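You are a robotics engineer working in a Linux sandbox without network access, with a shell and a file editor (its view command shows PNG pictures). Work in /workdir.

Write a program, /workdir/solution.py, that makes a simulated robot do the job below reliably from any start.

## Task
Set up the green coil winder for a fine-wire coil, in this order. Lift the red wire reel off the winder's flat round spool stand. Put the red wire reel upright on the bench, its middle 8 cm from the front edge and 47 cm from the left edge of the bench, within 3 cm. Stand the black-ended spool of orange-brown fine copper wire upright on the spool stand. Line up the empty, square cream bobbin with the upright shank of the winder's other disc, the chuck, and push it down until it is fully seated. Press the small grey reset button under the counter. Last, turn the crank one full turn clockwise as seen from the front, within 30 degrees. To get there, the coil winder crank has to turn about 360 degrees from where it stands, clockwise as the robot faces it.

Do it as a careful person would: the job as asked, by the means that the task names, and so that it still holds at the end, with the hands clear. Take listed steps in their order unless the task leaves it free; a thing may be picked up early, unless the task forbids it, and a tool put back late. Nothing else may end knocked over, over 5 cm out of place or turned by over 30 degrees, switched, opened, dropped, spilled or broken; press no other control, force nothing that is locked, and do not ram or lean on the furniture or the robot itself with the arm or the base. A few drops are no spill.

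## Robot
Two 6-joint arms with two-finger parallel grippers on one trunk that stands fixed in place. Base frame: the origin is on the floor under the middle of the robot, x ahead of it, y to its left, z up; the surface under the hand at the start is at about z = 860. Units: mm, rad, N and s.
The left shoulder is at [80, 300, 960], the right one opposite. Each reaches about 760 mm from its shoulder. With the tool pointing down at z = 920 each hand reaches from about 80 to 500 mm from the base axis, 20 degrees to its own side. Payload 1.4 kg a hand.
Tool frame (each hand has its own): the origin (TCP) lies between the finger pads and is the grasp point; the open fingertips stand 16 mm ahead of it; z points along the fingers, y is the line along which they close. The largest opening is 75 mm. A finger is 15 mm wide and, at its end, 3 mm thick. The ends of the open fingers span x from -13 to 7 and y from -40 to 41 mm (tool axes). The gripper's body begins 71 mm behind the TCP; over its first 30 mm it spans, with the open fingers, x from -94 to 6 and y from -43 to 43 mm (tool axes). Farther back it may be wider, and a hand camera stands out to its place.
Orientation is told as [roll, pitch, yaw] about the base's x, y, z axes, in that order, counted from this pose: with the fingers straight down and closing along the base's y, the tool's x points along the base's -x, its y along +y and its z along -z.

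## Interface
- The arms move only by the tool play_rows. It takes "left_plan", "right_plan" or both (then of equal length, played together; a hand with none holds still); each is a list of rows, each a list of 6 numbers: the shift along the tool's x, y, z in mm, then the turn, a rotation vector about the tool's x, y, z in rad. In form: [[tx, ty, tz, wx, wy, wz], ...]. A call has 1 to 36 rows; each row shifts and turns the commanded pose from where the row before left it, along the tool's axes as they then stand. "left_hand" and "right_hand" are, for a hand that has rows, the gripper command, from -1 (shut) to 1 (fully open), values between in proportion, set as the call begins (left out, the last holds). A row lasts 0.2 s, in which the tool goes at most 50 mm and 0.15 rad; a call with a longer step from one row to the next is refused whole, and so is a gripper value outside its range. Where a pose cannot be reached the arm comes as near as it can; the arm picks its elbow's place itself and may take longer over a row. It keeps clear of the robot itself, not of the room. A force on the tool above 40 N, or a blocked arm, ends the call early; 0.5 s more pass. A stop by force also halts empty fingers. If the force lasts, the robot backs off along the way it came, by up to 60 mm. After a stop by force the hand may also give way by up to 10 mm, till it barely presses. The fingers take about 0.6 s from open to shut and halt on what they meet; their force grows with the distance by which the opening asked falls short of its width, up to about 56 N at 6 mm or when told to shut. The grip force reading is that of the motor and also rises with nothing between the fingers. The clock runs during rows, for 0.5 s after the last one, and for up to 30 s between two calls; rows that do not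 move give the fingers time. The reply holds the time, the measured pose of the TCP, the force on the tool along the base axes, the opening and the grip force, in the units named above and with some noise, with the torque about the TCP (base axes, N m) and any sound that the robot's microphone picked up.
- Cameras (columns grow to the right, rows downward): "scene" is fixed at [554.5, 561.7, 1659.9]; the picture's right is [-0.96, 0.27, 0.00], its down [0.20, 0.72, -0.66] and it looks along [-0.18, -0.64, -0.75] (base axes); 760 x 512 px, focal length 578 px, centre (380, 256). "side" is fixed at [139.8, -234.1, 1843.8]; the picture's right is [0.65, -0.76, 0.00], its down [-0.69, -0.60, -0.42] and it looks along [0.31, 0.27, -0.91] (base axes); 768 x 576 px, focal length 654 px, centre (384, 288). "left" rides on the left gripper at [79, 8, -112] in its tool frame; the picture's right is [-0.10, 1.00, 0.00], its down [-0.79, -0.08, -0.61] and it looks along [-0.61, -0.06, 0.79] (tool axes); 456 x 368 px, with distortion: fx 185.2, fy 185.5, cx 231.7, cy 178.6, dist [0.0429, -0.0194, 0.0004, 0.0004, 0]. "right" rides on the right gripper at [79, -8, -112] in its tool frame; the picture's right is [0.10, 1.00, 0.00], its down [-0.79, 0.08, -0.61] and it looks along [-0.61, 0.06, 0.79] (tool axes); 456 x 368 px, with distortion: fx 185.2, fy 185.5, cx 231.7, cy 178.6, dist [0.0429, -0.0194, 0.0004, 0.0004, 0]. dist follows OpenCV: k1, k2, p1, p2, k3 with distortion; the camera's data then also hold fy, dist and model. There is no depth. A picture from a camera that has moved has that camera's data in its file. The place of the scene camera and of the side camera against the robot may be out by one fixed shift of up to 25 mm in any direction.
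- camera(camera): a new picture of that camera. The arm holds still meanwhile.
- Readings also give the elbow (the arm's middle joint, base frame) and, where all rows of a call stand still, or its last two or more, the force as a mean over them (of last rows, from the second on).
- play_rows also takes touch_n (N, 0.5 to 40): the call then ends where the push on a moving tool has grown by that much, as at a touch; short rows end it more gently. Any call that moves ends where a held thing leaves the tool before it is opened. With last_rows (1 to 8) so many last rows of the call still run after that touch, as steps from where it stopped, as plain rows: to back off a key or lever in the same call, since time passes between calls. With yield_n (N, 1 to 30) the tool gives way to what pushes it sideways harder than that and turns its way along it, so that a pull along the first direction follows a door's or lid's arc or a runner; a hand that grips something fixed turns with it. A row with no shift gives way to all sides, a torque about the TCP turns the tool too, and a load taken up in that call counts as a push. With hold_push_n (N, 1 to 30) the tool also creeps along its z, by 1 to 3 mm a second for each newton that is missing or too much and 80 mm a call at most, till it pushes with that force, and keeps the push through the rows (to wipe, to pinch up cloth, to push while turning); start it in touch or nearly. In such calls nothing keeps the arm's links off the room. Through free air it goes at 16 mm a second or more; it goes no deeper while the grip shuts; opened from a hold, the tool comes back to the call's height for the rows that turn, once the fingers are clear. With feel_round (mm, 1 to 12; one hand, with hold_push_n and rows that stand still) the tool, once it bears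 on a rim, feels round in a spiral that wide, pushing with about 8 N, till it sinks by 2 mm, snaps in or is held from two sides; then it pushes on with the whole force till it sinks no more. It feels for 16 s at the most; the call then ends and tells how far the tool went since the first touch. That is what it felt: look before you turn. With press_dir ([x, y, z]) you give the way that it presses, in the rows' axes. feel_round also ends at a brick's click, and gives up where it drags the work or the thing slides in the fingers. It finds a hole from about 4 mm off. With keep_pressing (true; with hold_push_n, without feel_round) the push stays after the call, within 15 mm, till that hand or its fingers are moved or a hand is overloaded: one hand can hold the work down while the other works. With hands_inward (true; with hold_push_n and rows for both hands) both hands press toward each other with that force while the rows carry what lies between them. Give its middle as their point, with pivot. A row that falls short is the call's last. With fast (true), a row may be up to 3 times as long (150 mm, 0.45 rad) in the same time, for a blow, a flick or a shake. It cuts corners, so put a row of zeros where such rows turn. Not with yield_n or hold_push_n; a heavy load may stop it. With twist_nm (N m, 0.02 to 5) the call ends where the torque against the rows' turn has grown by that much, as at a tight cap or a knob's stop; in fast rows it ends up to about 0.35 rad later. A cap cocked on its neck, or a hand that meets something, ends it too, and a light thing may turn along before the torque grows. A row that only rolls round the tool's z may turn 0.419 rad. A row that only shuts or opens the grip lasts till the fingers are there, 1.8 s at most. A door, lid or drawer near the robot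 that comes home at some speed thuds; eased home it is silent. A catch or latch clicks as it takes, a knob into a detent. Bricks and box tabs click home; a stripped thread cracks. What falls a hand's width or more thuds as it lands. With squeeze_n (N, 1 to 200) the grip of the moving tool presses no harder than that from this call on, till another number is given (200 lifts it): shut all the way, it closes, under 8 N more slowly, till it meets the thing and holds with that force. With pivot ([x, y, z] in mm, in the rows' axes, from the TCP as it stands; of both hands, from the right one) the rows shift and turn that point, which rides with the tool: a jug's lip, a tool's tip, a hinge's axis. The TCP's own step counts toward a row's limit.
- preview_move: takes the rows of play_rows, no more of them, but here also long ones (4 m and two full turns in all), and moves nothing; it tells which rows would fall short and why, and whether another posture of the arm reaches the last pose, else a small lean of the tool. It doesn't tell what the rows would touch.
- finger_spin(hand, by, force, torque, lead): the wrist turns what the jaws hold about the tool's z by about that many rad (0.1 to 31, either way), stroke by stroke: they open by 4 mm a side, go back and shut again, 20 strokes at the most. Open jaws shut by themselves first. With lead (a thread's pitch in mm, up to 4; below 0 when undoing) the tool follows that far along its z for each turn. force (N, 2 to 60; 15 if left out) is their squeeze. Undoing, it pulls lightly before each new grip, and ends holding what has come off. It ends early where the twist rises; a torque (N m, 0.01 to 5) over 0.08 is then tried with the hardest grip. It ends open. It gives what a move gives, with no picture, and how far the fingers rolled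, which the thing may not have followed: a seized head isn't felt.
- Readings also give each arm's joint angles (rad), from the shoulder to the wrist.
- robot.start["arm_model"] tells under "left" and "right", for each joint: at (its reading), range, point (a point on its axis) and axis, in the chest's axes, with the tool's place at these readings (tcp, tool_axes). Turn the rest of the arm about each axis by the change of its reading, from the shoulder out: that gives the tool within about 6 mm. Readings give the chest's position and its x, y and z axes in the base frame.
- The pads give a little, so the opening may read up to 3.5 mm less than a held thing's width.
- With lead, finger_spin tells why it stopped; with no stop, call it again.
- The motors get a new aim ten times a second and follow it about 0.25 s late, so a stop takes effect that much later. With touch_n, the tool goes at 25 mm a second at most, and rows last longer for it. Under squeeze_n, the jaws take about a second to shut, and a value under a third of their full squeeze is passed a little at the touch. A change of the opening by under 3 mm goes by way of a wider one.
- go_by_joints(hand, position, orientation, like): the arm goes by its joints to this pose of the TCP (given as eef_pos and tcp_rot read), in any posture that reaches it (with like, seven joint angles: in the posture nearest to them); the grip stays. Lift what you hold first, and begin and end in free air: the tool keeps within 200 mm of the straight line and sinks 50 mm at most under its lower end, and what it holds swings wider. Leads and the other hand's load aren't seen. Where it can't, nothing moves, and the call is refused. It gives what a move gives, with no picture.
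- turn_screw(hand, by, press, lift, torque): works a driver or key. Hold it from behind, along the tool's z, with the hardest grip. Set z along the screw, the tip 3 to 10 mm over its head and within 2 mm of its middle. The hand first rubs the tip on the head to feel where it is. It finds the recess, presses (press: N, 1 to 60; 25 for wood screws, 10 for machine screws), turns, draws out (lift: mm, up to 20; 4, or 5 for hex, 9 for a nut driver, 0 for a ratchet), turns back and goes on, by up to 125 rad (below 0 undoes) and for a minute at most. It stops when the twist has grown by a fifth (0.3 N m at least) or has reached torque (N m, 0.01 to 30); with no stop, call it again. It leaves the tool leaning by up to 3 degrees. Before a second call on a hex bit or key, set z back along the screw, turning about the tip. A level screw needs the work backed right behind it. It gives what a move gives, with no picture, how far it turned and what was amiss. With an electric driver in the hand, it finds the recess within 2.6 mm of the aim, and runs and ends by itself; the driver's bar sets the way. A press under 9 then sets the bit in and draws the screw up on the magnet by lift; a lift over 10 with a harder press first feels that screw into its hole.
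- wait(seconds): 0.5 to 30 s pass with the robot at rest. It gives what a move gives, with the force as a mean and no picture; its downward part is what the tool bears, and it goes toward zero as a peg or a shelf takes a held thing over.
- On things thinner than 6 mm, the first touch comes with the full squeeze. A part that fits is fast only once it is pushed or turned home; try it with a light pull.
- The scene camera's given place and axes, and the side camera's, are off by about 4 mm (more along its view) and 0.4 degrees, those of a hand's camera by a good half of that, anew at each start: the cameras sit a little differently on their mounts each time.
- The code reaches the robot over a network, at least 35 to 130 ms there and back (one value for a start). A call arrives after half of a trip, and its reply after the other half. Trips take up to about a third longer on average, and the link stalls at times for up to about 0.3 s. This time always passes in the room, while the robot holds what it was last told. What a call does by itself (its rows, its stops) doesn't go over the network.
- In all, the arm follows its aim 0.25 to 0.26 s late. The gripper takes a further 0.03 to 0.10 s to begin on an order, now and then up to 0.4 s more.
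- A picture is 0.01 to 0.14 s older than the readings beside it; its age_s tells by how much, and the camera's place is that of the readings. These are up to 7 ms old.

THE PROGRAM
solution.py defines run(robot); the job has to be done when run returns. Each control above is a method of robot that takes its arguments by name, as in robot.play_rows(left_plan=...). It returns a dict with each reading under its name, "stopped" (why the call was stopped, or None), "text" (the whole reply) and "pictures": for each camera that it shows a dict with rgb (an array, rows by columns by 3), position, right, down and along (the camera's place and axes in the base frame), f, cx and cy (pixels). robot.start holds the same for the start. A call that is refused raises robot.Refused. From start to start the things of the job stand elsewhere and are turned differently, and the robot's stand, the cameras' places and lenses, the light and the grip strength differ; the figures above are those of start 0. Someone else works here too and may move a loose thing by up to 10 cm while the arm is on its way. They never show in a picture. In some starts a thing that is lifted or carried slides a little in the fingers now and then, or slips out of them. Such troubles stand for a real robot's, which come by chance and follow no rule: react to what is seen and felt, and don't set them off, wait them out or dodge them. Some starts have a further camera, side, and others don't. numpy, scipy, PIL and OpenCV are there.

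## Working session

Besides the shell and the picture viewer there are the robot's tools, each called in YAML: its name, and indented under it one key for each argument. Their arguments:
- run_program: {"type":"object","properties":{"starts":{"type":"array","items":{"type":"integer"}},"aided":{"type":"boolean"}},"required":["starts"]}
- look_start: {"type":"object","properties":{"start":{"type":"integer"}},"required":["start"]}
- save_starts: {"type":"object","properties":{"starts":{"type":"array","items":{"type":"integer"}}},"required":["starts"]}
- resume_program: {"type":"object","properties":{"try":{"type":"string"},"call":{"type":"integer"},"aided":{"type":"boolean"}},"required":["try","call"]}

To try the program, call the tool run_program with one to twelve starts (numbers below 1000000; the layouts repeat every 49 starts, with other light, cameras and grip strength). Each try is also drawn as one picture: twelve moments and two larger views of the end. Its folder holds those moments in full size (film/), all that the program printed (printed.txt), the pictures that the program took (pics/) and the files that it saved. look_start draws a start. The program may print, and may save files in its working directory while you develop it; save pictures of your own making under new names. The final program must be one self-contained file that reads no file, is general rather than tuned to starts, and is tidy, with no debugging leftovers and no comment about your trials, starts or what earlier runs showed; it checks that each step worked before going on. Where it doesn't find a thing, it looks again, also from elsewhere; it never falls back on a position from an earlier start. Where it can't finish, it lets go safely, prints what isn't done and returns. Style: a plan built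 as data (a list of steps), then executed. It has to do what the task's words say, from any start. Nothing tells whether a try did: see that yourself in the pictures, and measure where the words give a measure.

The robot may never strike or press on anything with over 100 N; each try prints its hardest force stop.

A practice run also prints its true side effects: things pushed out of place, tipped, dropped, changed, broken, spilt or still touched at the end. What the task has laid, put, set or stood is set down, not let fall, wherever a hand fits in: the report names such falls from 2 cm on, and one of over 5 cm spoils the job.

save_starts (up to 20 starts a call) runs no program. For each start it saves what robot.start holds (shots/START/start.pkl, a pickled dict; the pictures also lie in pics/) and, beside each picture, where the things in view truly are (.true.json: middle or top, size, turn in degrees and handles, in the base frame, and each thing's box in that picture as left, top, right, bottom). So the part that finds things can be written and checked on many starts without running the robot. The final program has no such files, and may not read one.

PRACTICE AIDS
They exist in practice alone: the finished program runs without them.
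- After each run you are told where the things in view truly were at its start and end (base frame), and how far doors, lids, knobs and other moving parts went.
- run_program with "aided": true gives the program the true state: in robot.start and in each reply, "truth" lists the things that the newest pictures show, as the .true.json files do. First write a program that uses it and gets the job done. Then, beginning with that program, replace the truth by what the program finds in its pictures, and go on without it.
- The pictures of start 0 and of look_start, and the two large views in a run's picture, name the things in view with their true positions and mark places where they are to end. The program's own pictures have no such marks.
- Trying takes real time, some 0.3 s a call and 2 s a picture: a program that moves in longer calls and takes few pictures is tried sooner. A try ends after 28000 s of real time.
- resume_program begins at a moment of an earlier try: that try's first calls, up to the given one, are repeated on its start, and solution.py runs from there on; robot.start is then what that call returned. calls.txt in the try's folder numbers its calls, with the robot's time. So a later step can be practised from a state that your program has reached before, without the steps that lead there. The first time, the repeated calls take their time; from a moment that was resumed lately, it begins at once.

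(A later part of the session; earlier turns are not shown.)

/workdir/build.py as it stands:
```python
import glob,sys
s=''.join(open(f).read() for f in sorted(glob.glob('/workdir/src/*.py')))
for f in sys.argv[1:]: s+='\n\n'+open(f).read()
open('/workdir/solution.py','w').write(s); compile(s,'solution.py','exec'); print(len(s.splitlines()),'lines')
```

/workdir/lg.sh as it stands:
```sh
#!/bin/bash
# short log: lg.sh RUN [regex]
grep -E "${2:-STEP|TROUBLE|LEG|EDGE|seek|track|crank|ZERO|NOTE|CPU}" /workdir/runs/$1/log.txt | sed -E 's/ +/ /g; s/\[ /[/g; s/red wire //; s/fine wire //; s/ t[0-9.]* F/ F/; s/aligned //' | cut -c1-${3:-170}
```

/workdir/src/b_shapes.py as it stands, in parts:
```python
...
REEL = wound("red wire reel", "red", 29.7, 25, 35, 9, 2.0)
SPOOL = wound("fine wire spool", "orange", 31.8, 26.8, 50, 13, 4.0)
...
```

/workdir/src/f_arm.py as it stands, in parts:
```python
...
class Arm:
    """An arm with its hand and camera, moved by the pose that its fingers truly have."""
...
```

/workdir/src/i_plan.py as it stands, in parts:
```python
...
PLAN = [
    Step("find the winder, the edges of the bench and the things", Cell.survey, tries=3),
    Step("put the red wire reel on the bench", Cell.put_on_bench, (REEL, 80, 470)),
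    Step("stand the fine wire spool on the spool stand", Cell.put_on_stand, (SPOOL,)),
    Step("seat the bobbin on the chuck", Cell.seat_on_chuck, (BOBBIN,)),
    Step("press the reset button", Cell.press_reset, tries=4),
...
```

run_program:
  starts: [3,58,77,79,81,88,96,68]
  aided: true

```text
start 3: the program ran to its end; ended at 407 s after 198 calls; force stops 0; side effects: none; picture: runs/018_start3/film.png
truly, at the start (base frame, mm): insulated wire reel middle [715.0, 296.0, 1001.0], turned -60.0 degrees; winding bench top [860.0, -350.0, 860.0], turned -90.0 degrees; fine copper wire spool middle [598.0, 501.0, 885.0], turned 108.0 degrees; winder spool stand top [760.0, 295.0, 984.0], turned -90.0 degrees; coil bobbin middle [682.0, 560.0, 882.0], turned 2.0 degrees; winder chuck top [740.0, 430.0, 987.0], turned -90.0 degrees; coil winder reset button middle [657.0, 435.0, 898.0], slid to -0.0 (shut 0.0, open 3.0); coil winder crank middle [625.0, 310.0, 899.0], turned to -0.0 degrees (shut 0.0, open 360.0); varnish brush middle [686.0, -130.0, 867.0], turned -170.0 degrees; new field coil middle [586.0, -20.0, 876.0], turned -90.0 degrees; coil winder spindle middle [740.0, 430.0, 986.0], turned to 0.0 degrees (shut 0.0, open 360.0); winding bench left drawer middle [734.0, 150.0, 743.0], slid to 0.0 (shut 0.0, open 386.0); varnish tin middle [746.0, -20.0, 890.0], turned -90.0 degrees
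truly, at the end (base frame, mm): insulated wire reel middle [607.0, 181.0, 877.0], turned -46.0 degrees; fine copper wire spool middle [759.0, 294.0, 1009.0], turned 95.0 degrees; winder spool stand top [760.0, 295.0, 984.0], turned -90.0 degrees; coil bobbin middle [741.0, 429.0, 1009.0], turned -10.0 degrees; winder chuck top [740.0, 430.0, 987.0], turned -100.0 degrees; coil winder reset button middle [657.0, 435.0, 898.0], slid to -0.0 (shut 0.0, open 3.0); coil winder crank middle [625.0, 309.0, 899.0], turned to 358.8 degrees (shut 0.0, open 360.0)
truly, parts that move: coil winder reset button slides from 0 (shut) to 3 (open) mm: -0 at the start, -0 to 3 on the way, -0 at the end; coil winder crank turns from 0 (shut) to 360 (open) degrees: -0 at the start, -0.1 to 358.8 on the way, 358.8 at the end; coil winder spindle turns from 0 (shut) to 360 (open) degrees: 0 at the start, -0.5 to 2870.3 on the way, 2870.3 at the end; winding bench left drawer slides from 0 (shut) to 386 (open) mm: 0 at the start, 0 to 0 on the way, 0 at the end
Trouble: the left arm was stopped: stopped in row 8 (left hand): the held thing left the tool; the commanded pose is now the measured one.
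The winder is set up.

start 58: the program ran to its end; ended at 302 s after 137 calls; force stops 0; side effects: none; picture: runs/018_start58/film.png
truly, at the start (base frame, mm): insulated wire reel middle [608.0, -40.0, 1001.0], turned -127.0 degrees; fine copper wire spool middle [443.0, 75.0, 885.0], turned -41.0 degrees; winder spool stand top [610.0, -55.0, 984.0], turned -90.0 degrees; coil bobbin middle [503.0, 185.0, 882.0], turned 88.0 degrees; winder chuck top [590.0, 80.0, 987.0], turned -90.0 degrees; coil winder reset button middle [507.0, 85.0, 898.0], slid to -0.0 (shut 0.0, open 3.0); coil winder crank middle [475.0, -40.0, 899.0], turned to -0.0 degrees (shut 0.0, open 360.0); new field coil middle [455.0, -370.0, 876.0], turned -90.0 degrees; varnish brush middle [555.0, -480.0, 867.0], turned -170.0 degrees; coil winder spindle middle [590.0, 80.0, 986.0], turned to 0.0 degrees (shut 0.0, open 360.0); varnish tin middle [615.0, -370.0, 890.0], turned -90.0 degrees; winding bench left drawer middle [584.0, -200.0, 743.0], slid to 0.0 (shut 0.0, open 386.0)
truly, at the end (base frame, mm): insulated wire reel middle [465.0, -170.0, 877.0], turned -135.0 degrees; fine copper wire spool middle [608.0, -56.0, 1009.0], turned -49.0 degrees; winder spool stand top [610.0, -55.0, 984.0], turned -90.0 degrees; coil bobbin middle [592.0, 78.0, 1009.0], turned -178.0 degrees; winder chuck top [590.0, 80.0, 987.0], turned -89.0 degrees; coil winder reset button middle [507.0, 85.0, 898.0], slid to -0.0 (shut 0.0, open 3.0); coil winder crank middle [475.0, -40.0, 899.0], turned to 360.1 degrees (shut 0.0, open 360.0); new field coil middle [455.0, -370.0, 876.0], turned -90.0 degrees; varnish brush middle [555.0, -480.0, 867.0], turned -170.0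 degrees; varnish tin middle [615.0, -370.0, 890.0], turned -90.0 degrees; coil winder spindle middle [590.0, 80.0, 986.0], turned to 2881.0 degrees (shut 0.0, open 360.0)
truly, parts that move: coil winder reset button slides from 0 (shut) to 3 (open) mm: -0 at the start, -0 to 3 on the way, -0 at the end; coil winder crank turns from 0 (shut) to 360 (open) degrees: -0 at the start, -0.2 to 360.1 on the way, 360.1 at the end; coil winder spindle turns from 0 (shut) to 360 (open) degrees: 0 at the start, -1.3 to 2881 on the way, 2881 at the end; winding bench left drawer slides from 0 (shut) to 386 (open) mm: 0 at the start, 0 to 0 on the way, 0 at the end
The winder is set up.

start 77: the program ran to its end; ended at 542 s after 234 calls; force stops 0; side effects: bobbin1 is still touched; picture: runs/018_start77/film.png
truly, at the start (base frame, mm): insulated wire reel middle [606.0, -37.0, 1001.0], turned -156.0 degrees; fine copper wire spool middle [512.0, 269.0, 885.0], turned 86.0 degrees; winder spool stand top [610.0, -55.0, 984.0], turned -90.0 degrees; coil bobbin middle [705.0, 201.0, 882.0], turned 100.0 degrees; winder chuck top [590.0, 80.0, 987.0], turned -90.0 degrees; coil winder reset button middle [507.0, 85.0, 898.0], slid to -0.0 (shut 0.0, open 3.0); coil winder crank middle [475.0, -40.0, 899.0], turned to -0.0 degrees (shut 0.0, open 360.0); new field coil middle [529.0, -370.0, 876.0], turned -90.0 degrees; winding bench left drawer middle [584.0, -200.0, 743.0], slid to 0.0 (shut 0.0, open 386.0); varnish brush middle [629.0, -480.0, 867.0], turned -170.0 degrees; varnish tin middle [689.0, -370.0, 890.0], turned -90.0 degrees; coil winder spindle middle [590.0, 80.0, 986.0], turned to 0.0 degrees (shut 0.0, open 360.0)
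truly, at the end (base frame, mm): insulated wire reel middle [462.0, -169.0, 877.0], turned -163.0 degrees; fine copper wire spool middle [608.0, -56.0, 1009.0], turned 77.0 degrees; winder spool stand top [610.0, -55.0, 984.0], turned -90.0 degrees; coil bobbin middle [277.0, 332.0, 1046.0], turned 58.0 degrees; winder chuck top [590.0, 80.0, 987.0], turned -72.0 degrees; coil winder reset button middle [507.0, 85.0, 898.0], slid to -0.0 (shut 0.0, open 3.0); coil winder crank middle [475.0, -39.0, 899.0], turned to 362.2 degrees (shut 0.0, open 360.0); new field coil middle [529.0, -370.0, 876.0], turned -90.0 degrees; coil winder spindle middle [590.0, 80.0, 986.0], turned to 2898.0 degrees (shut 0.0, open 360.0); varnish brush middle [629.0, -480.0, 867.0], turned -170.0 degrees; varnish tin middle [689.0, -370.0, 890.0], turned -90.0 degrees
truly, parts that move: coil winder reset button slides from 0 (shut) to 3 (open) mm: -0 at the start, -0 to 3 on the way, -0 at the end; coil winder crank turns from 0 (shut) to 360 (open) degrees: -0 at the start, -0.6 to 363.3 on the way, 362.2 at the end; winding bench left drawer slides from 0 (shut) to 386 (open) mm: 0 at the start, 0 to 0 on the way, 0 at the end; coil winder spindle turns from 0 (shut) to 360 (open) degrees: 0 at the start, -4.4 to 2906.2 on the way, 2898 at the end
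Trouble: the bobbin is not between the fingers.
Trouble: the bobbin is not between the fingers.
Trouble: the bobbin is not between the fingers.
Trouble: the bobbin is not between the fingers.
Trouble: the bobbin does not go down into its place.
The winder is set up.

start 79: the program ran to its end; ended at 339 s after 163 calls; force stops 0; side effects: none; picture: runs/018_start79/film.png
truly, at the start (base frame, mm): insulated wire reel middle [611.0, 40.0, 1001.0], turned -83.0 degrees; fine copper wire spool middle [517.0, 317.0, 885.0], turned -108.0 degrees; winder spool stand top [610.0, -5.0, 984.0], turned -90.0 degrees; coil bobbin middle [739.0, 315.0, 882.0], turned 130.0 degrees; winder chuck top [590.0, 130.0, 987.0], turned -90.0 degrees; coil winder reset button middle [507.0, 135.0, 898.0], slid to -0.0 (shut 0.0, open 3.0); coil winder crank middle [475.0, 10.0, 899.0], turned to -0.0 degrees (shut 0.0, open 360.0); new field coil middle [537.0, -320.0, 876.0], turned -90.0 degrees; varnish brush middle [637.0, -430.0, 867.0], turned -170.0 degrees; coil winder spindle middle [590.0, 130.0, 986.0], turned to 0.0 degrees (shut 0.0, open 360.0); winding bench left drawer middle [584.0, -150.0, 743.0], slid to 0.0 (shut 0.0, open 386.0); varnish tin middle [697.0, -320.0, 890.0], turned -90.0 degrees
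truly, at the end (base frame, mm): insulated wire reel middle [457.0, -120.0, 877.0], turned -105.0 degrees; fine copper wire spool middle [608.0, -4.0, 1009.0], turned -130.0 degrees; winder spool stand top [610.0, -5.0, 984.0], turned -90.0 degrees; coil bobbin middle [589.0, 130.0, 1009.0], turned 103.0 degrees; winder chuck top [590.0, 130.0, 987.0], turned -77.0 degrees; coil winder reset button middle [507.0, 135.0, 898.0], slid to -0.0 (shut 0.0, open 3.0); coil winder crank middle [475.0, 11.0, 899.0], turned to 361.6 degrees (shut 0.0, open 360.0); new field coil middle [537.0, -320.0, 876.0], turned -90.0 degrees; coil winder spindle middle [590.0, 130.0, 986.0], turned to 2892.5 degrees (shut 0.0, open 360.0); varnish brush middle [637.0, -430.0, 867.0], turned -170.0 degrees
truly, parts that move: coil winder reset button slides from 0 (shut) to 3 (open) mm: -0 at the start, -0 to 3 on the way, -0 at the end; coil winder crank turns from 0 (shut) to 360 (open) degrees: -0 at the start, -1 to 361.6 on the way, 361.6 at the end; coil winder spindle turns from 0 (shut) to 360 (open) degrees: 0 at the start, -8 to 2892.5 on the way, 2892.5 at the end; winding bench left drawer slides from 0 (shut) to 386 (open) mm: 0 at the start, 0 to 0 on the way, 0 at the end
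Trouble: the left arm was stopped: stopped in row 11 (left hand): the held thing left the tool; the commanded pose is now the measured one.
Trouble: the left arm was stopped: stopped in row 1 (left hand): the held thing left the tool; the commanded pose is now the measured one.
The winder is set up.

start 81: the program ran to its end; ended at 422 s after 179 calls; force stops 0; side effects: none; picture: runs/018_start81/film.png
truly, at the start (base frame, mm): insulated wire reel middle [598.0, -48.0, 1001.0], turned -160.0 degrees; fine copper wire spool middle [490.0, 237.0, 885.0], turned -139.0 degrees; winder spool stand top [610.0, -55.0, 984.0], turned -90.0 degrees; coil bobbin middle [675.0, 192.0, 882.0], turned -171.0 degrees; winder chuck top [590.0, 80.0, 987.0], turned -90.0 degrees; coil winder reset button middle [507.0, 85.0, 898.0], slid to -0.0 (shut 0.0, open 3.0); coil winder crank middle [475.0, -40.0, 899.0], turned to -0.0 degrees (shut 0.0, open 360.0); new field coil middle [490.0, -330.0, 876.0], turned -90.0 degrees; varnish brush middle [590.0, -440.0, 867.0], turned -170.0 degrees; varnish tin middle [650.0, -330.0, 890.0], turned -90.0 degrees; winding bench left drawer middle [584.0, -200.0, 743.0], slid to 0.0 (shut 0.0, open 386.0); coil winder spindle middle [590.0, 80.0, 986.0], turned to 0.0 degrees (shut 0.0, open 360.0)
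truly, at the end (base frame, mm): insulated wire reel middle [475.0, -165.0, 877.0], turned -160.0 degrees; fine copper wire spool middle [605.0, -55.0, 1009.0], turned -162.0 degrees; winder spool stand top [610.0, -55.0, 984.0], turned -90.0 degrees; coil bobbin middle [592.0, 79.0, 1009.0], turned -69.0 degrees; winder chuck top [590.0, 80.0, 987.0], turned -68.0 degrees; coil winder reset button middle [507.0, 85.0, 898.0], slid to -0.0 (shut 0.0, open 3.0); coil winder crank middle [475.0, -38.0, 899.0], turned to 362.7 degrees (shut 0.0, open 360.0); new field coil middle [490.0, -330.0, 876.0], turned -90.0 degrees; varnish brush middle [590.0, -440.0, 867.0], turned -170.0 degrees; varnish tin middle [650.0, -330.0, 890.0], turned -90.0 degrees; coil winder spindle middle [590.0, 80.0, 986.0], turned to 2901.6 degrees (shut 0.0, open 360.0)
truly, parts that move: coil winder reset button slides from 0 (shut) to 3 (open) mm: -0 at the start, -0 to 3 on the way, -0 at the end; coil winder crank turns from 0 (shut) to 360 (open) degrees: -0 at the start, -0.1 to 362.7 on the way, 362.7 at the end; winding bench left drawer slides from 0 (shut) to 386 (open) mm: 0 at the start, 0 to 0 on the way, 0 at the end; coil winder spindle turns from 0 (shut) to 360 (open) degrees: 0 at the start, -0.8 to 2901.6 on the way, 2901.6 at the end
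Trouble: the left arm was stopped: stopped in row 1 (left hand): the held thing left the tool; the commanded pose is now the measured one.
The winder is set up.

start 88: the program ran to its end; ended at 347 s after 158 calls; force stops 0; side effects: none; picture: runs/018_start88/film.png
truly, at the start (base frame, mm): insulated wire reel middle [623.0, -149.0, 1001.0], turned -104.0 degrees; fine copper wire spool middle [442.0, 156.0, 885.0], turned -71.0 degrees; winder spool stand top [610.0, -155.0, 984.0], turned -90.0 degrees; coil bobbin middle [560.0, 127.0, 882.0], turned -168.0 degrees; winder chuck top [590.0, -20.0, 987.0], turned -90.0 degrees; coil winder reset button middle [507.0, -15.0, 898.0], slid to -0.0 (shut 0.0, open 3.0); coil winder crank middle [475.0, -140.0, 899.0], turned to -0.0 degrees (shut 0.0, open 360.0); new field coil middle [441.0, -470.0, 876.0], turned -90.0 degrees; winding bench left drawer middle [584.0, -300.0, 743.0], slid to 0.0 (shut 0.0, open 386.0); varnish tin middle [601.0, -470.0, 890.0], turned -90.0 degrees; varnish brush middle [541.0, -580.0, 867.0], turned -170.0 degrees; coil winder spindle middle [590.0, -20.0, 986.0], turned to 0.0 degrees (shut 0.0, open 360.0)
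truly, at the end (base frame, mm): insulated wire reel middle [456.0, -269.0, 877.0], turned -124.0 degrees; fine copper wire spool middle [611.0, -156.0, 1009.0], turned -93.0 degrees; winder spool stand top [610.0, -155.0, 984.0], turned -90.0 degrees; coil bobbin middle [591.0, -19.0, 1009.0], turned -158.0 degrees; winder chuck top [590.0, -20.0, 987.0], turned -67.0 degrees; coil winder reset button middle [507.0, -15.0, 898.0], slid to -0.0 (shut 0.0, open 3.0); coil winder crank middle [475.0, -138.0, 899.0], turned to 362.9 degrees (shut 0.0, open 360.0); new field coil middle [441.0, -470.0, 876.0], turned -90.0 degrees; varnish tin middle [601.0, -470.0, 890.0], turned -90.0 degrees; varnish brush middle [541.0, -580.0, 867.0], turned -170.0 degrees; winding bench left drawer middle [584.0, -300.0, 743.0], slid to 0.0 (shut 0.0, open 386.0); coil winder spindle middle [590.0, -20.0, 986.0], turned to 2903.0 degrees (shut 0.0, open 360.0)
truly, parts that move: coil winder reset button slides from 0 (shut) to 3 (open) mm: -0 at the start, -0 to 3 on the way, -0 at the end; coil winder crank turns from 0 (shut) to 360 (open) degrees: -0 at the start, -0 to 362.9 on the way, 362.9 at the end; winding bench left drawer slides from 0 (shut) to 386 (open) mm: 0 at the start, 0 to 0 on the way, 0 at the end; coil winder spindle turns from 0 (shut) to 360 (open) degrees: 0 at the start, -0.1 to 2903 on the way, 2903 at the end
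Trouble: the right arm was stopped: stopped in row 3 (right hand): the held thing left the tool; the commanded pose is now the measured one.
The winder is set up.

start 96: the program ran to its end; ended at 303 s after 134 calls; force stops 0; side effects: none; picture: runs/018_start96/film.png
truly, at the start (base frame, mm): insulated wire reel middle [607.0, -65.0, 1001.0], turned 16.0 degrees; fine copper wire spool middle [445.0, 257.0, 885.0], turned -160.0 degrees; winder spool stand top [610.0, -55.0, 984.0], turned -90.0 degrees; coil bobbin middle [704.0, 209.0, 882.0], turned 10.0 degrees; winder chuck top [590.0, 80.0, 987.0], turned -90.0 degrees; coil winder reset button middle [507.0, 85.0, 898.0], slid to -0.0 (shut 0.0, open 3.0); coil winder crank middle [475.0, -40.0, 899.0], turned to -0.0 degrees (shut 0.0, open 360.0); new field coil middle [523.0, -370.0, 876.0], turned -90.0 degrees; winding bench left drawer middle [584.0, -200.0, 743.0], slid to 0.0 (shut 0.0, open 386.0); varnish brush middle [623.0, -480.0, 867.0], turned -170.0 degrees; varnish tin middle [683.0, -370.0, 890.0], turned -90.0 degrees; coil winder spindle middle [590.0, 80.0, 986.0], turned to 0.0 degrees (shut 0.0, open 360.0)
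truly, at the end (base frame, mm): insulated wire reel middle [462.0, -166.0, 877.0], turned 8.0 degrees; fine copper wire spool middle [609.0, -55.0, 1009.0], turned 171.0 degrees; winder spool stand top [610.0, -55.0, 984.0], turned -90.0 degrees; coil bobbin middle [592.0, 81.0, 1009.0], turned 42.0 degrees; winder chuck top [590.0, 80.0, 987.0], turned -47.0 degrees; coil winder reset button middle [507.0, 85.0, 898.0], slid to -0.0 (shut 0.0, open 3.0); coil winder crank middle [475.0, -37.0, 900.0], turned to 365.3 degrees (shut 0.0, open 360.0); new field coil middle [523.0, -370.0, 876.0], turned -90.0 degrees; coil winder spindle middle [590.0, 80.0, 986.0], turned to 2922.6 degrees (shut 0.0, open 360.0); varnish brush middle [623.0, -480.0, 867.0], turned -170.0 degrees; varnish tin middle [683.0, -370.0, 890.0], turned -90.0 degrees
truly, parts that move: coil winder reset button slides from 0 (shut) to 3 (open) mm: -0 at the start, -0 to 3 on the way, -0 at the end; coil winder crank turns from 0 (shut) to 360 (open) degrees: -0 at the start, -0 to 365.3 on the way, 365.3 at the end; winding bench left drawer slides from 0 (shut) to 386 (open) mm: 0 at the start, 0 to 0 on the way, 0 at the end; coil winder spindle turns from 0 (shut) to 360 (open) degrees: 0 at the start, -0.2 to 2922.6 on the way, 2922.6 at the end
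The winder is set up.

start 68: the program ran to its end; ended at 351 s after 161 calls; force stops 0; side effects: none; picture: runs/018_start68/film.png
truly, at the start (base frame, mm): insulated wire reel middle [524.0, -106.0, 1001.0], turned -28.0 degrees; fine copper wire spool middle [375.0, 177.0, 885.0], turned -23.0 degrees; winder spool stand top [560.0, -105.0, 984.0], turned -90.0 degrees; coil bobbin middle [607.0, 224.0, 882.0], turned -61.0 degrees; winder chuck top [540.0, 30.0, 987.0], turned -90.0 degrees; coil winder reset button middle [457.0, 35.0, 898.0], slid to -0.0 (shut 0.0, open 3.0); coil winder crank middle [425.0, -90.0, 899.0], turned to -0.0 degrees (shut 0.0, open 360.0); new field coil middle [440.0, -374.0, 876.0], turned -90.0 degrees; winding bench left drawer middle [534.0, -250.0, 743.0], slid to 0.0 (shut 0.0, open 386.0); varnish brush middle [540.0, -484.0, 867.0], turned -170.0 degrees; varnish tin middle [600.0, -374.0, 890.0], turned -90.0 degrees; coil winder spindle middle [540.0, 30.0, 986.0], turned to 0.0 degrees (shut 0.0, open 360.0)
truly, at the end (base frame, mm): insulated wire reel middle [411.0, -219.0, 877.0], turned -21.0 degrees; fine copper wire spool middle [555.0, -107.0, 1009.0], turned -4.0 degrees; winder spool stand top [560.0, -105.0, 984.0], turned -90.0 degrees; coil bobbin middle [542.0, 30.0, 1009.0], turned -55.0 degrees; winder chuck top [540.0, 30.0, 987.0], turned -54.0 degrees; coil winder reset button middle [457.0, 35.0, 898.0], slid to -0.0 (shut 0.0, open 3.0); coil winder crank middle [425.0, -87.0, 899.0], turned to 364.5 degrees (shut 0.0, open 360.0); new field coil middle [440.0, -374.0, 876.0], turned -90.0 degrees; varnish brush middle [540.0, -484.0, 867.0], turned -170.0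 degrees; varnish tin middle [600.0, -374.0, 890.0], turned -90.0 degrees; coil winder spindle middle [540.0, 30.0, 986.0], turned to 2915.8 degrees (shut 0.0, open 360.0); winding bench left drawer middle [534.0, -250.0, 743.0], slid to 0.0 (shut 0.0, open 386.0)
truly, parts that move: coil winder reset button slides from 0 (shut) to 3 (open) mm: -0 at the start, -0 to 3 on the way, -0 at the end; coil winder crank turns from 0 (shut) to 360 (open) degrees: -0 at the start, -0.1 to 364.5 on the way, 364.5 at the end; winding bench left drawer slides from 0 (shut) to 386 (open) mm: 0 at the start, 0 to 0 on the way, 0 at the end; coil winder spindle turns from 0 (shut) to 360 (open) degrees: 0 at the start, -0.7 to 2915.8 on the way, 2915.8 at the end
Trouble: the right arm was stopped: stopped in row 11 (right hand): the held thing left the tool; the commanded pose is now the measured one.
The winder is set up.
```

```bash
cd /workdir
cat > ctx.sh <<'E'
#!/bin/bash
# ctx.sh RUN before after [regex] [max]: context of troubles
./lg.sh $1 "STEP|TROUBLE|LEG|seek|track|crank|NOTE| go |open_to|STROKE" 175 | sed -E 's/\] \[[-0-9. ]*\] F\[[-0-9. ]*\]/]/; s/ like [0-9.]*//; s/the (left|right) arm was stopped: //; s/; the commanded.*//' | grep -B${2:-4} -A${3:-3} -m${5:-3} -E "${4:-TROUBLE}"
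E
chmod +x ctx.sh; for s in 3 79 81 88 68; do echo "== $s"; ./ctx.sh 018_start$s 4 4 "left the tool" 2; done
```

```text
== 3
 l go 4 to [-162.8 139.7 38.7 15. 75. 0. ] miss [0.7 -0.9 -1.2] w74.5 g0.1 
 track spool sup 0.73 n 107 mid [-161.9 138.9 26.8] yaw 0.0 lean 1.9 moved [0.2 -0.8 0.2] TRUE mid [-162. 139. 25.] yaw 103.0 tilt 0
 l open_to 0 F[-4.9 -1.8 0.7] w63.2 g36.2
 l go 1 to [-161.8 140.7 37.9 14.9 74.6 -0.3] miss [2.2 -0.3 1.3] w63.2 g36.0 
TROUBLE stopped in row 8 (left hand): the held thing left the tool
TROUBLE the spool is not between the fingers
 l go 1 to [-155. 142.6 92.7 14.4 77.7 0.4] miss [0.1 -0.5 -0.5] w0.1 g8.1 
 l open_to 20 F[-1.4 -1. -1.1] w19.8 g0.0
 l go 11 to [-212. 128.3 119.7 14.4 77.5 0.4] miss [-0.6 -0.5 -1.7] w19.8 g0.1 
== 79
 l go 6 to [17. -87.8 181.6 -15. 59.7 0.2] miss [-4.5 1. -8. ] w58.7 g35.3 
 l go 1 to [17. -87.8 181.6 -15. 59.7 0.2] miss [-1. 0.4 1. ] w58.7 g34.8 
 track reel sup 0.63 n 87 mid [16.6 -88.3 177.5] yaw -15.0 lean 2.4 moved [1.2 -1.2 1.9] TRUE mid [20. -89. 174.] yaw -83.0 tilt 0
LEG reel left hand [-0.5 0.9 21.7 0. 56.9 0.4] take 0 leave -22 cost 0.5 to [-133. -250. 0.]
TROUBLE stopped in row 11 (left hand): the held thing left the tool
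TROUBLE the reel is not between the fingers
 l go 1 to [-119. -167.7 180.2 -17.3 65.6 -0.4] miss [-0.3 -0.4 -0.2] w0.1 g35.9 
 l open_to 20 F[-0.2 -1. 0. ] w20.1 g0.0
 l go 12 to [-171.5 -151.7 219.7 -17.4 65.6 -0.4] miss [1.2 -0.3 -1.8] w20.1 g0.1 
--
 l go 5 to [149.7 185.5 37. 16. 60. 0. ] miss [0.7 0.7 -2. ] w74.8 g0.0 
 track bobbin sup 0.70 n 174 mid [148.3 188.5 20.7] yaw 39.7 lean 0.2 moved [-1.3 2.6 0.2] TRUE mid [149. 185. 22.] yaw 130.0 tilt 0
 l go 1 to [148.4 188.5 37.2 16. 60. -0. ] miss [1.5 0.9 -3.3] w74.8 g0.1 
 l go 1 to [148.4 188.5 37.2 16. 60. 0. ] miss [1. -1.2 0.1] w74.8 g0.1 
TROUBLE stopped in row 1 (left hand): the held thing left the tool
 l go 1 to [147.8 188. 38. 16.2 60.7 -0.1] miss [0.1 -0.2 -0.3] w49.3 g35.1 
 l open_to 69 F[-1.6 -0.2 -0.4] w69.5 g0.1
 l go 12 to [97.7 173.4 82.3 16.3 60.6 -0.2] miss [0.7 0.6 -1.2] w69.5 g0.0 
LEG bobbin left hand [0. -0. 39. -0. 60. 0.] take 16 leave 0 cost 6.8 to [0. 0. 127.]
== 81
 l go 4 to [72.4 135.6 61.6 -56.2 60. 0. ] miss [0.3 -0. -0.5] w75.1 g0.1 
 l go 5 to [86.8 114.1 39.1 -56.2 60. 0. ] miss [-0.6 1.5 -0.8] w75.1 g0.0 
 track bobbin sup 0.74 n 173 mid [86.3 110.6 23. ] yaw 9.2 lean 0.4 moved [-0.6 -3.6 0.4] TRUE mid [85. 112. 22.] yaw -171.0 tilt 0
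 l go 2 to [86.3 110.7 39.5 -56.2 60. 0. ] miss [0.8 0.7 -0.4] w75.1 g0.1 
TROUBLE stopped in row 1 (left hand): the held thing left the tool
 l go 1 to [89.6 112.1 40.6 -56.2 60.6 1. ] miss [-0.4 0. -0.5] w49.3 g35.2 
 l open_to 69 F[-0.4 -0.5 0.3] w69.7 g0.0
 l go 12 to [59.7 155.3 84.7 -56.2 60.6 1. ] miss [-0.3 0.3 -3.1] w69.7 g0.1 
LEG bobbin left hand [0. -0. 39. -0. 60. 0.] take -57 leave 0 cost 6.5 to [0. 0. 127.]
== 88
 r go 2 to [34.5 -129. 150.5 -7.5 55. 0. ] miss [-0.1 0.5 -0.1] w75.0 g0.1 
 r open_to 0 F[-3.9 -2.3 -0.1] w58.8 g32.6
 r go 1 to [35. -127.4 152.6 -7.3 55.3 0.1] miss [0.2 -0.3 0.9] w58.8 g33.6 
 r go 6 to [35. -127.4 184.6 -7.3 55.3 0.1] miss [-3.4 -0.5 -6. ] w58.1 g29.3 
TROUBLE stopped in row 3 (right hand): the held thing left the tool
TROUBLE the reel is not between the fingers
 r go 1 to [38.7 -130. 202.1 -7.6 57.6 0.7] miss [-0.3 0. -2.3] w0.1 g31.9 
 r open_to 20 F[0.1 0.1 -0.1] w20.1 g0.0
 r go 12 to [-12. -122.6 246.9 -7.5 57.4 0.5] miss [-1.8 -0.1 -3.9] w20.1 g0.1 
== 68
 r go 1 to [-140.4 53. 71.9 22.7 50.1 -0. ] miss [0.5 0.3 3. ] w61.3 g33.8 
 track spool sup 0.76 n 107 mid [-144.1 50.9 61.3] yaw 22.3 lean 1.1 moved [0.5 0.7 1.1] TRUE mid [-142. 50. 59.] yaw -22.0 tilt 0
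LEG spool right hand [3.5 -0.4 37.4 -0. 48.7 -0.1] take 0 leave 8 cost 0.0 to [20. -135. 124.]
NOTE heard click
TROUBLE stopped in row 11 (right hand): the held thing left the tool
TROUBLE the spool is not between the fingers
 r go 1 to [-96.6 -53.1 211.8 23.7 54.6 0.4] miss [0. -0.3 -0.5] w0.0 g0.2 
 r open_to 20 F[0.5 -0.8 0. ] w20.0 g0.2
 r go 12 to [-141.3 -73.3 261. 23.7 54.6 0.3] miss [0.1 0.3 -0.1] w20.0 g0.0 
```

```bash
cd /workdir && for s in 3 79 88 68; do echo "== $s"; ./lg.sh 018_start$s "TROUBLE|seek|LEG" 150 | sed -E 's/the (left|right) arm was stopped: //; s/; the commanded.*//' | grep -A3 -m1 "not between"; done; echo == 77;  ./ctx.sh 018_start77 60 0 "NOTHING" ; ./lg.sh 018_start77 "STEP|TROUBLE|seek|LEG|track bob|open_to 0" 160 | sed -n '/STEP seat/,$p' | sed -E 's/ like [0-9.]*//; s/ moved \[[^]]*\]//' | head -60
```

```text
== 3
TROUBLE the spool is not between the fingers
seek spool [-160.3 137.4 -0.9] yaw -0.0 lean 0.7 TRUE mid [-161. 138. 25.] yaw 103.0 tilt 0
LEG spool left hand [0. -0. 37. -0. 75. 0.] take 15 leave 0 cost 3.5 to [20. -135. 124.]
LEG spool left hand [-1.5 0.3 36.7 0. 77.1 0. ] take 0 leave 8 cost 2.0 to [20. -135. 124.]
== 79
TROUBLE the reel is not between the fingers
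seek reel [-47.2 -122.9 123.7] yaw 0.0 lean 0.8 TRUE mid [-47. -123. 140.] yaw -98.0 tilt 5
LEG reel left hand [-0. -0. 26. -0. 50. 0.] take -15 leave -22 cost 0.1 to [-133. -250. 0.]
LEG reel left hand [1.2 0.2 26.7 -0. 46.1 -1. ] take 0 leave -22 cost 0.1 to [-133. -250. 0.]
== 88
TROUBLE the reel is not between the fingers
seek reel [35.7 -137.9 123.6] yaw -0.0 lean 0.5 TRUE mid [35. -136. 141.] yaw -123.0 tilt 0
LEG reel right hand [0. -0. 26. -0. 55. 0.] take 0 leave 0 cost 1.3 to [-133. -251. 0.]
LEG reel right hand [0.5 -0.2 25.6 -0. 55.4 -0.1] take 0 leave 0 cost 0.1 to [-133. -251. 0.]
== 68
TROUBLE the spool is not between the fingers
seek spool [-120.7 15.2 -0.4] yaw -0.0 lean 0.9 TRUE mid [-120. 14. 25.] yaw -9.0 tilt 0
LEG spool right hand [0. -0. 37. -0. 50. 0.] take 15 leave 15 cost 0.0 to [20. -135. 124.]
LEG spool right hand [-1.3 -0.6 34.1 -0. 49.5 -0.4] take 0 leave 15 cost 0.0 to [20. -135. 124.]
== 77
STEP seat the bobbin on the chuck
LEG bobbin left hand [0. -0. 39. -0. 60. 0.] take -21 leave 0 cost 7.9 to [0. 0. 127.]
 track bobbin sup 0.69 n 142 mid [115.2 123.4 23.9] yaw 10.4 lean 0.5 TRUE mid [115. 121. 22.] yaw 100.0 tilt 0
 track bobbin sup 0.80 n 187 mid [115.3 123.5 24.4] yaw 9.8 lean 0.6 TRUE mid [115. 121. 22.] yaw 100.0 tilt 0
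 l open_to 0 F[-1.2 0.1 1.6] w66.4 g40.5
TROUBLE the bobbin is not between the fingers
seek bobbin [116.1 121.5 -0.2] yaw 10.2 lean 0.1 TRUE mid [115. 121. 22.] yaw 99.0 tilt 0
LEG bobbin left hand [0. -0. 39. -0. 60. 0.] take -22 leave 0 cost 7.5 to [0. 0. 127.]
 track bobbin sup 0.66 n 136 mid [115.5 123.9 24.1] yaw 9.6 lean 0.3 TRUE mid [115. 121. 22.] yaw 99.0 tilt 0
 track bobbin sup 0.81 n 189 mid [115.8 123.6 24.3] yaw 9.4 lean 0.4 TRUE mid [115. 121. 22.] yaw 99.0 tilt 0
 l open_to 0 F[0.5 0.5 1.1] w66.0 g40.1
TROUBLE the bobbin is not between the fingers
seek bobbin [116.5 121.9 -0.1] yaw 9.2 lean 0.4 TRUE mid [116. 122. 22.] yaw 99.0 tilt 0
LEG bobbin left hand [0. -0. 39. -0. 55. 0.] take -23 leave 0 cost 7.5 to [0. 0. 127.]
 track bobbin sup 0.67 n 130 mid [115.8 125. 23.4] yaw 9.1 lean 0.4 TRUE mid [116. 122. 22.] yaw 99.0 tilt 0
 track bobbin sup 0.74 n 172 mid [116.3 124.8 23.9] yaw 9.5 lean 0.5 TRUE mid [116. 122. 22.] yaw 99.0 tilt 0
 l open_to 0 F[-4.8 0.8 0.6] w66.7 g40.3
TROUBLE the bobbin is not between the fingers
seek bobbin [117. 122.4 -0.1] yaw 9.0 lean 0.4 TRUE mid [116. 123. 22.] yaw 99.0 tilt 0
LEG bobbin left hand [0. -0. 39. -0. 55. 0.] take -23 leave 0 cost 7.3 to [0. 0. 127.]
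 track bobbin sup 0.70 n 146 mid [116.5 125.7 24.5] yaw 9.0 lean 0.5 TRUE mid [116. 123. 22.] yaw 99.0 tilt 0
 track bobbin sup 0.73 n 172 mid [116.7 125.3 23.8] yaw 8.8 lean 0.5 TRUE mid [116. 123. 22.] yaw 99.0 tilt 0
 l open_to 0 F[-9.1 1.3 0.6] w66.6 g39.8
TROUBLE the bobbin is not between the fingers
seek bobbin [117.8 123.3 -0.1] yaw 8.3 lean 0.1 TRUE mid [117. 124. 22.] yaw 98.0 tilt 0
LEG bobbin left hand [0. -0. 39. -0. 60. 0.] take -16 leave 0 cost 5.7 to [0. 0. 127.]
 track bobbin sup 0.65 n 131 mid [117. 127.1 24.4] yaw 8.7 lean 0.8 TRUE mid [117. 124. 22.] yaw 98.0 tilt 0
 track bobbin sup 0.80 n 181 mid [117.4 126.3 23.8] yaw 8.4 lean 0.6 TRUE mid [117. 124. 22.] yaw 98.0 tilt 0
 l open_to 0 F[2.1 -0.6 -0.3] w48.8 g40.1
 track bobbin sup 0.74 n 131 mid [113.5 129. 55. ] yaw -15.2 lean 0.3 TRUE mid [112. 126. 53.] yaw 75.0 tilt 0
LEG bobbin left hand [5.1 0.3 36.9 -0.2 59.8 -0.5] take 0 leave 0 cost 0.1 to [0. 0. 127.]
 track bobbin sup 0.67 n 140 mid [-2.6 -2.3 189.3] yaw -0.1 lean 0.6 TRUE mid [-3. -2. 188.] yaw 90.0 tilt 0
 track bobbin sup 0.64 n 131 mid [0.2 -2.8 195. ] yaw -0.3 lean 0.8 TRUE mid [-1. -3. 194.] yaw 89.0 tilt 1
 track bobbin sup 0.65 n 130 mid [0.7 -1.1 189.7] yaw -0.1 lean 0.1 TRUE mid [0. -2. 189.] yaw 89.0 tilt 0
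 track bobbin sup 0.80 n 101 mid [3.1 -0.7 150.2] yaw -0.3 lean 0.9 TRUE mid [2. 0. 150.] yaw 89.0 tilt 0
 track bobbin sup 0.74 n 101 mid [2.8 -0.7 150.8] yaw -0.1 lean 0.5 TRUE mid [2. -1. 149.] yaw 90.0 tilt 0
STEP press the reset button
 l open_to 0 F[-0.3 -0.6 -1.9] w0.1 g29.7
STEP turn the crank one full turn clockwise
 l open_to 0 F[-4.5 3.2 2.2] w19.8 g40.2
 l open_to 0 F[0.2 -0.5 1.5] w19.8 g40.7
 l open_to 0 F[2.1 -1.8 0.1] w19.5 g40.6
 l open_to 0 F[2.2 -2.7 0. ] w19.6 g39.9
 l open_to 0 F[1.7 -3.9 0.1] w19.2 g41.0
STEP take the hands clear and see that all still holds
seek spool [19.1 -134.4 123.8] yaw 0.0 lean 0.4 TRUE mid [18. -136. 149.] yaw 77.0 tilt 0
seek bobbin [20. 133.8 -0. ] yaw 28.1 lean 0.1 TRUE mid [2. 0. 149.] yaw 117.0 tilt 0
LEG bobbin left hand [0. -0. 39. -0. 55. 0.] take -54 leave 0 cost 1.7 to [0. 0. 127.]
 track bobbin sup 0.15 n 26 None TRUE mid [2. 0. 149.] yaw 117.0 tilt 0
seek bobbin [20. 133.9 -0. ] yaw 27.8 lean 0.1 TRUE mid [2. 0. 149.] yaw 117.0 tilt 0
LEG bobbin left hand [0. -0. 39. -0. 55. 0.] take -54 leave 0 cost 1.7 to [0. 0. 127.]
 track bobbin sup 0.13 n 29 None TRUE mid [2. 0. 149.] yaw 117.0 tilt 0
seek bobbin [20. 133.9 -0. ] yaw 27.9 lean 0.1 TRUE mid [2. 0. 149.] yaw 117.0 tilt 0
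LEG bobbin left hand [0. -0. 39. -0. 55. 0.] take -54 leave 0 cost 1.7 to [0. 0. 127.]
 track bobbin sup 0.17 n 27 None TRUE mid [2. 0. 149.] yaw 117.0 tilt 0
seek bobbin [1.7 3.3 125.5] yaw 27.7 lean 0.2 TRUE mid [2. 0. 149.] yaw 117.0 tilt 0
LEG bobbin left hand [-0. -0. 39. -0. 65. 0.] take 20 leave 0 cost 1.3 to [0. 0. 127.]
 track bobbin sup 0.81 n 121 mid [-2. -2.7 150.3] yaw 20.6 lean 1.0 TRUE mid [2. 0. 149.] yaw 117.0 tilt 0
 track bobbin sup 0.69 n 116 mid [-2.3 -2. 147.8] yaw 23.9 lean 1.5 TRUE mid [2. 0. 149.] yaw 117.0 tilt 0
 l open_to 0 F[-2.5 1.2 0.4] w49.3 g38.0
```

```bash
cd /workdir
cat > e10.py <<'E'
_ot=Arm.open_to
def ot(a,w,**k):
    if k.get('squeeze_n')==40: k['squeeze_n']=200
    return _ot(a,w,**k)
Arm.open_to=ot
REEL.depth=12;SPOOL.depth=15
del PLAN[3:]
E
python build.py hooks.py e10.py
```

```text
1577 lines
```

run_program:
  starts: [79,88,68]
  aided: true

```text
start 79: the program ran to its end; ended at 143 s after 68 calls; force stops 0; side effects: none; picture: runs/019_start79/film.png
truly, at the start (base frame, mm): insulated wire reel middle [611.0, 40.0, 1001.0], turned -83.0 degrees; fine copper wire spool middle [517.0, 317.0, 885.0], turned -108.0 degrees; winder spool stand top [610.0, -5.0, 984.0], turned -90.0 degrees; coil bobbin middle [739.0, 315.0, 882.0], turned 130.0 degrees; winder chuck top [590.0, 130.0, 987.0], turned -90.0 degrees; coil winder reset button middle [507.0, 135.0, 898.0], slid to -0.0 (shut 0.0, open 3.0); coil winder crank middle [475.0, 10.0, 899.0], turned to -0.0 degrees (shut 0.0, open 360.0); new field coil middle [537.0, -320.0, 876.0], turned -90.0 degrees; varnish brush middle [637.0, -430.0, 867.0], turned -170.0 degrees; coil winder spindle middle [590.0, 130.0, 986.0],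 turned to 0.0 degrees (shut 0.0, open 360.0); winding bench left drawer middle [584.0, -150.0, 743.0], slid to 0.0 (shut 0.0, open 386.0); varnish tin middle [697.0, -320.0, 890.0], turned -90.0 degrees
truly, at the end (base frame, mm): insulated wire reel middle [464.0, -123.0, 877.0], turned -90.0 degrees; fine copper wire spool middle [607.0, -4.0, 1009.0], turned -123.0 degrees; winder spool stand top [610.0, -5.0, 984.0], turned -90.0 degrees; coil bobbin middle [739.0, 315.0, 882.0], turned 130.0 degrees; winder chuck top [590.0, 130.0, 987.0], turned -90.0 degrees; coil winder reset button middle [507.0, 135.0, 898.0], slid to -0.0 (shut 0.0, open 3.0); coil winder crank middle [475.0, 10.0, 899.0], turned to -0.0 degrees (shut 0.0, open 360.0); coil winder spindle middle [590.0, 130.0, 986.0], turned to 0.0 degrees (shut 0.0, open 360.0); new field coil middle [537.0, -320.0, 876.0], turned -90.0 degrees; winding bench left drawer middle [584.0, -150.0, 743.0], slid to 0.0 (shut 0.0, open 386.0); varnish tin middle [697.0, -320.0, 890.0], turned -90.0 degrees; varnish brush middle [637.0, -430.0, 867.0], turned -170.0 degrees; thick copper wire spool middle [920.0, -200.0, 890.0], turned -180.0 degrees
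truly, parts that move: coil winder reset button slides from 0 (shut) to 3 (open) mm: -0 at the start, -0 to -0 on the way, -0 at the end; coil winder crank turns from 0 (shut) to 360 (open) degrees: -0 at the start, -0 to -0 on the way, -0 at the end; coil winder spindle turns from 0 (shut) to 360 (open) degrees: 0 at the start, 0 to 0 on the way, 0 at the end; winding bench left drawer slides from 0 (shut) to 386 (open) mm: 0 at the start, 0 to 0 on the way, 0 at the end
The winder is set up.

start 88: the program ran to its end; ended at 140 s after 62 calls; force stops 0; side effects: none; picture: runs/019_start88/film.png
truly, at the start (base frame, mm): insulated wire reel middle [623.0, -149.0, 1001.0], turned -104.0 degrees; fine copper wire spool middle [442.0, 156.0, 885.0], turned -71.0 degrees; winder spool stand top [610.0, -155.0, 984.0], turned -90.0 degrees; coil bobbin middle [560.0, 127.0, 882.0], turned -168.0 degrees; winder chuck top [590.0, -20.0, 987.0], turned -90.0 degrees; coil winder reset button middle [507.0, -15.0, 898.0], slid to -0.0 (shut 0.0, open 3.0); coil winder crank middle [475.0, -140.0, 899.0], turned to -0.0 degrees (shut 0.0, open 360.0); new field coil middle [441.0, -470.0, 876.0], turned -90.0 degrees; winding bench left drawer middle [584.0, -300.0, 743.0], slid to 0.0 (shut 0.0, open 386.0); varnish tin middle [601.0, -470.0, 890.0], turned -90.0 degrees; varnish brush middle [541.0, -580.0, 867.0], turned -170.0 degrees; coil winder spindle middle [590.0, -20.0, 986.0], turned to 0.0 degrees (shut 0.0, open 360.0)
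truly, at the end (base frame, mm): insulated wire reel middle [467.0, -268.0, 877.0], turned -97.0 degrees; fine copper wire spool middle [607.0, -156.0, 1009.0], turned -86.0 degrees; winder spool stand top [610.0, -155.0, 984.0], turned -90.0 degrees; coil bobbin middle [560.0, 127.0, 882.0], turned -168.0 degrees; winder chuck top [590.0, -20.0, 987.0], turned -90.0 degrees; coil winder reset button middle [507.0, -15.0, 898.0], slid to -0.0 (shut 0.0, open 3.0); coil winder crank middle [475.0, -140.0, 899.0], turned to -0.0 degrees (shut 0.0, open 360.0); coil winder spindle middle [590.0, -20.0, 986.0], turned to 0.0 degrees (shut 0.0, open 360.0); winding bench left drawer middle [584.0, -300.0, 743.0], slid to 0.0 (shut 0.0, open 386.0); varnish tin middle [601.0, -470.0, 890.0], turned -90.0 degrees; new field coil middle [441.0, -470.0, 876.0], turned -90.0 degrees; thick copper wire spool middle [920.0, -350.0, 890.0], turned -180.0 degrees
truly, parts that move: coil winder reset button slides from 0 (shut) to 3 (open) mm: -0 at the start, -0 to -0 on the way, -0 at the end; coil winder crank turns from 0 (shut) to 360 (open) degrees: -0 at the start, -0 to -0 on the way, -0 at the end; winding bench left drawer slides from 0 (shut) to 386 (open) mm: 0 at the start, 0 to 0 on the way, 0 at the end; coil winder spindle turns from 0 (shut) to 360 (open) degrees: 0 at the start, 0 to 0 on the way, 0 at the end
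The winder is set up.

start 68: the program ran to its end; ended at 146 s after 66 calls; force stops 0; side effects: none; picture: runs/019_start68/film.png
truly, at the start (base frame, mm): insulated wire reel middle [524.0, -106.0, 1001.0], turned -28.0 degrees; fine copper wire spool middle [375.0, 177.0, 885.0], turned -23.0 degrees; winder spool stand top [560.0, -105.0, 984.0], turned -90.0 degrees; coil bobbin middle [607.0, 224.0, 882.0], turned -61.0 degrees; winder chuck top [540.0, 30.0, 987.0], turned -90.0 degrees; coil winder reset button middle [457.0, 35.0, 898.0], slid to -0.0 (shut 0.0, open 3.0); coil winder crank middle [425.0, -90.0, 899.0], turned to -0.0 degrees (shut 0.0, open 360.0); new field coil middle [440.0, -374.0, 876.0], turned -90.0 degrees; winding bench left drawer middle [534.0, -250.0, 743.0], slid to 0.0 (shut 0.0, open 386.0); varnish brush middle [540.0, -484.0, 867.0], turned -170.0 degrees; varnish tin middle [600.0, -374.0, 890.0], turned -90.0 degrees; coil winder spindle middle [540.0, 30.0, 986.0], turned to 0.0 degrees (shut 0.0, open 360.0)
truly, at the end (base frame, mm): insulated wire reel middle [409.0, -220.0, 877.0], turned -28.0 degrees; fine copper wire spool middle [560.0, -106.0, 1009.0], turned -45.0 degrees; winder spool stand top [560.0, -105.0, 984.0], turned -90.0 degrees; coil bobbin middle [607.0, 224.0, 882.0], turned -61.0 degrees; winder chuck top [540.0, 30.0, 987.0], turned -90.0 degrees; coil winder reset button middle [457.0, 35.0, 898.0], slid to -0.0 (shut 0.0, open 3.0); coil winder crank middle [425.0, -90.0, 899.0], turned to -0.0 degrees (shut 0.0, open 360.0); coil winder spindle middle [540.0, 30.0, 986.0], turned to 0.0 degrees (shut 0.0, open 360.0); varnish tin middle [600.0,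 -374.0, 890.0], turned -90.0 degrees; new field coil middle [440.0, -374.0, 876.0], turned -90.0 degrees; winding bench left drawer middle [534.0, -250.0, 743.0], slid to 0.0 (shut 0.0, open 386.0); varnish brush middle [540.0, -484.0, 867.0], turned -170.0 degrees; thick copper wire spool middle [870.0, -300.0, 890.0], turned -180.0 degrees
truly, parts that move: coil winder reset button slides from 0 (shut) to 3 (open) mm: -0 at the start, -0 to -0 on the way, -0 at the end; coil winder crank turns from 0 (shut) to 360 (open) degrees: -0 at the start, -0 to -0 on the way, -0 at the end; winding bench left drawer slides from 0 (shut) to 386 (open) mm: 0 at the start, 0 to 0 on the way, 0 at the end; coil winder spindle turns from 0 (shut) to 360 (open) degrees: 0 at the start, 0 to 0 on the way, 0 at the end
The winder is set up.
```

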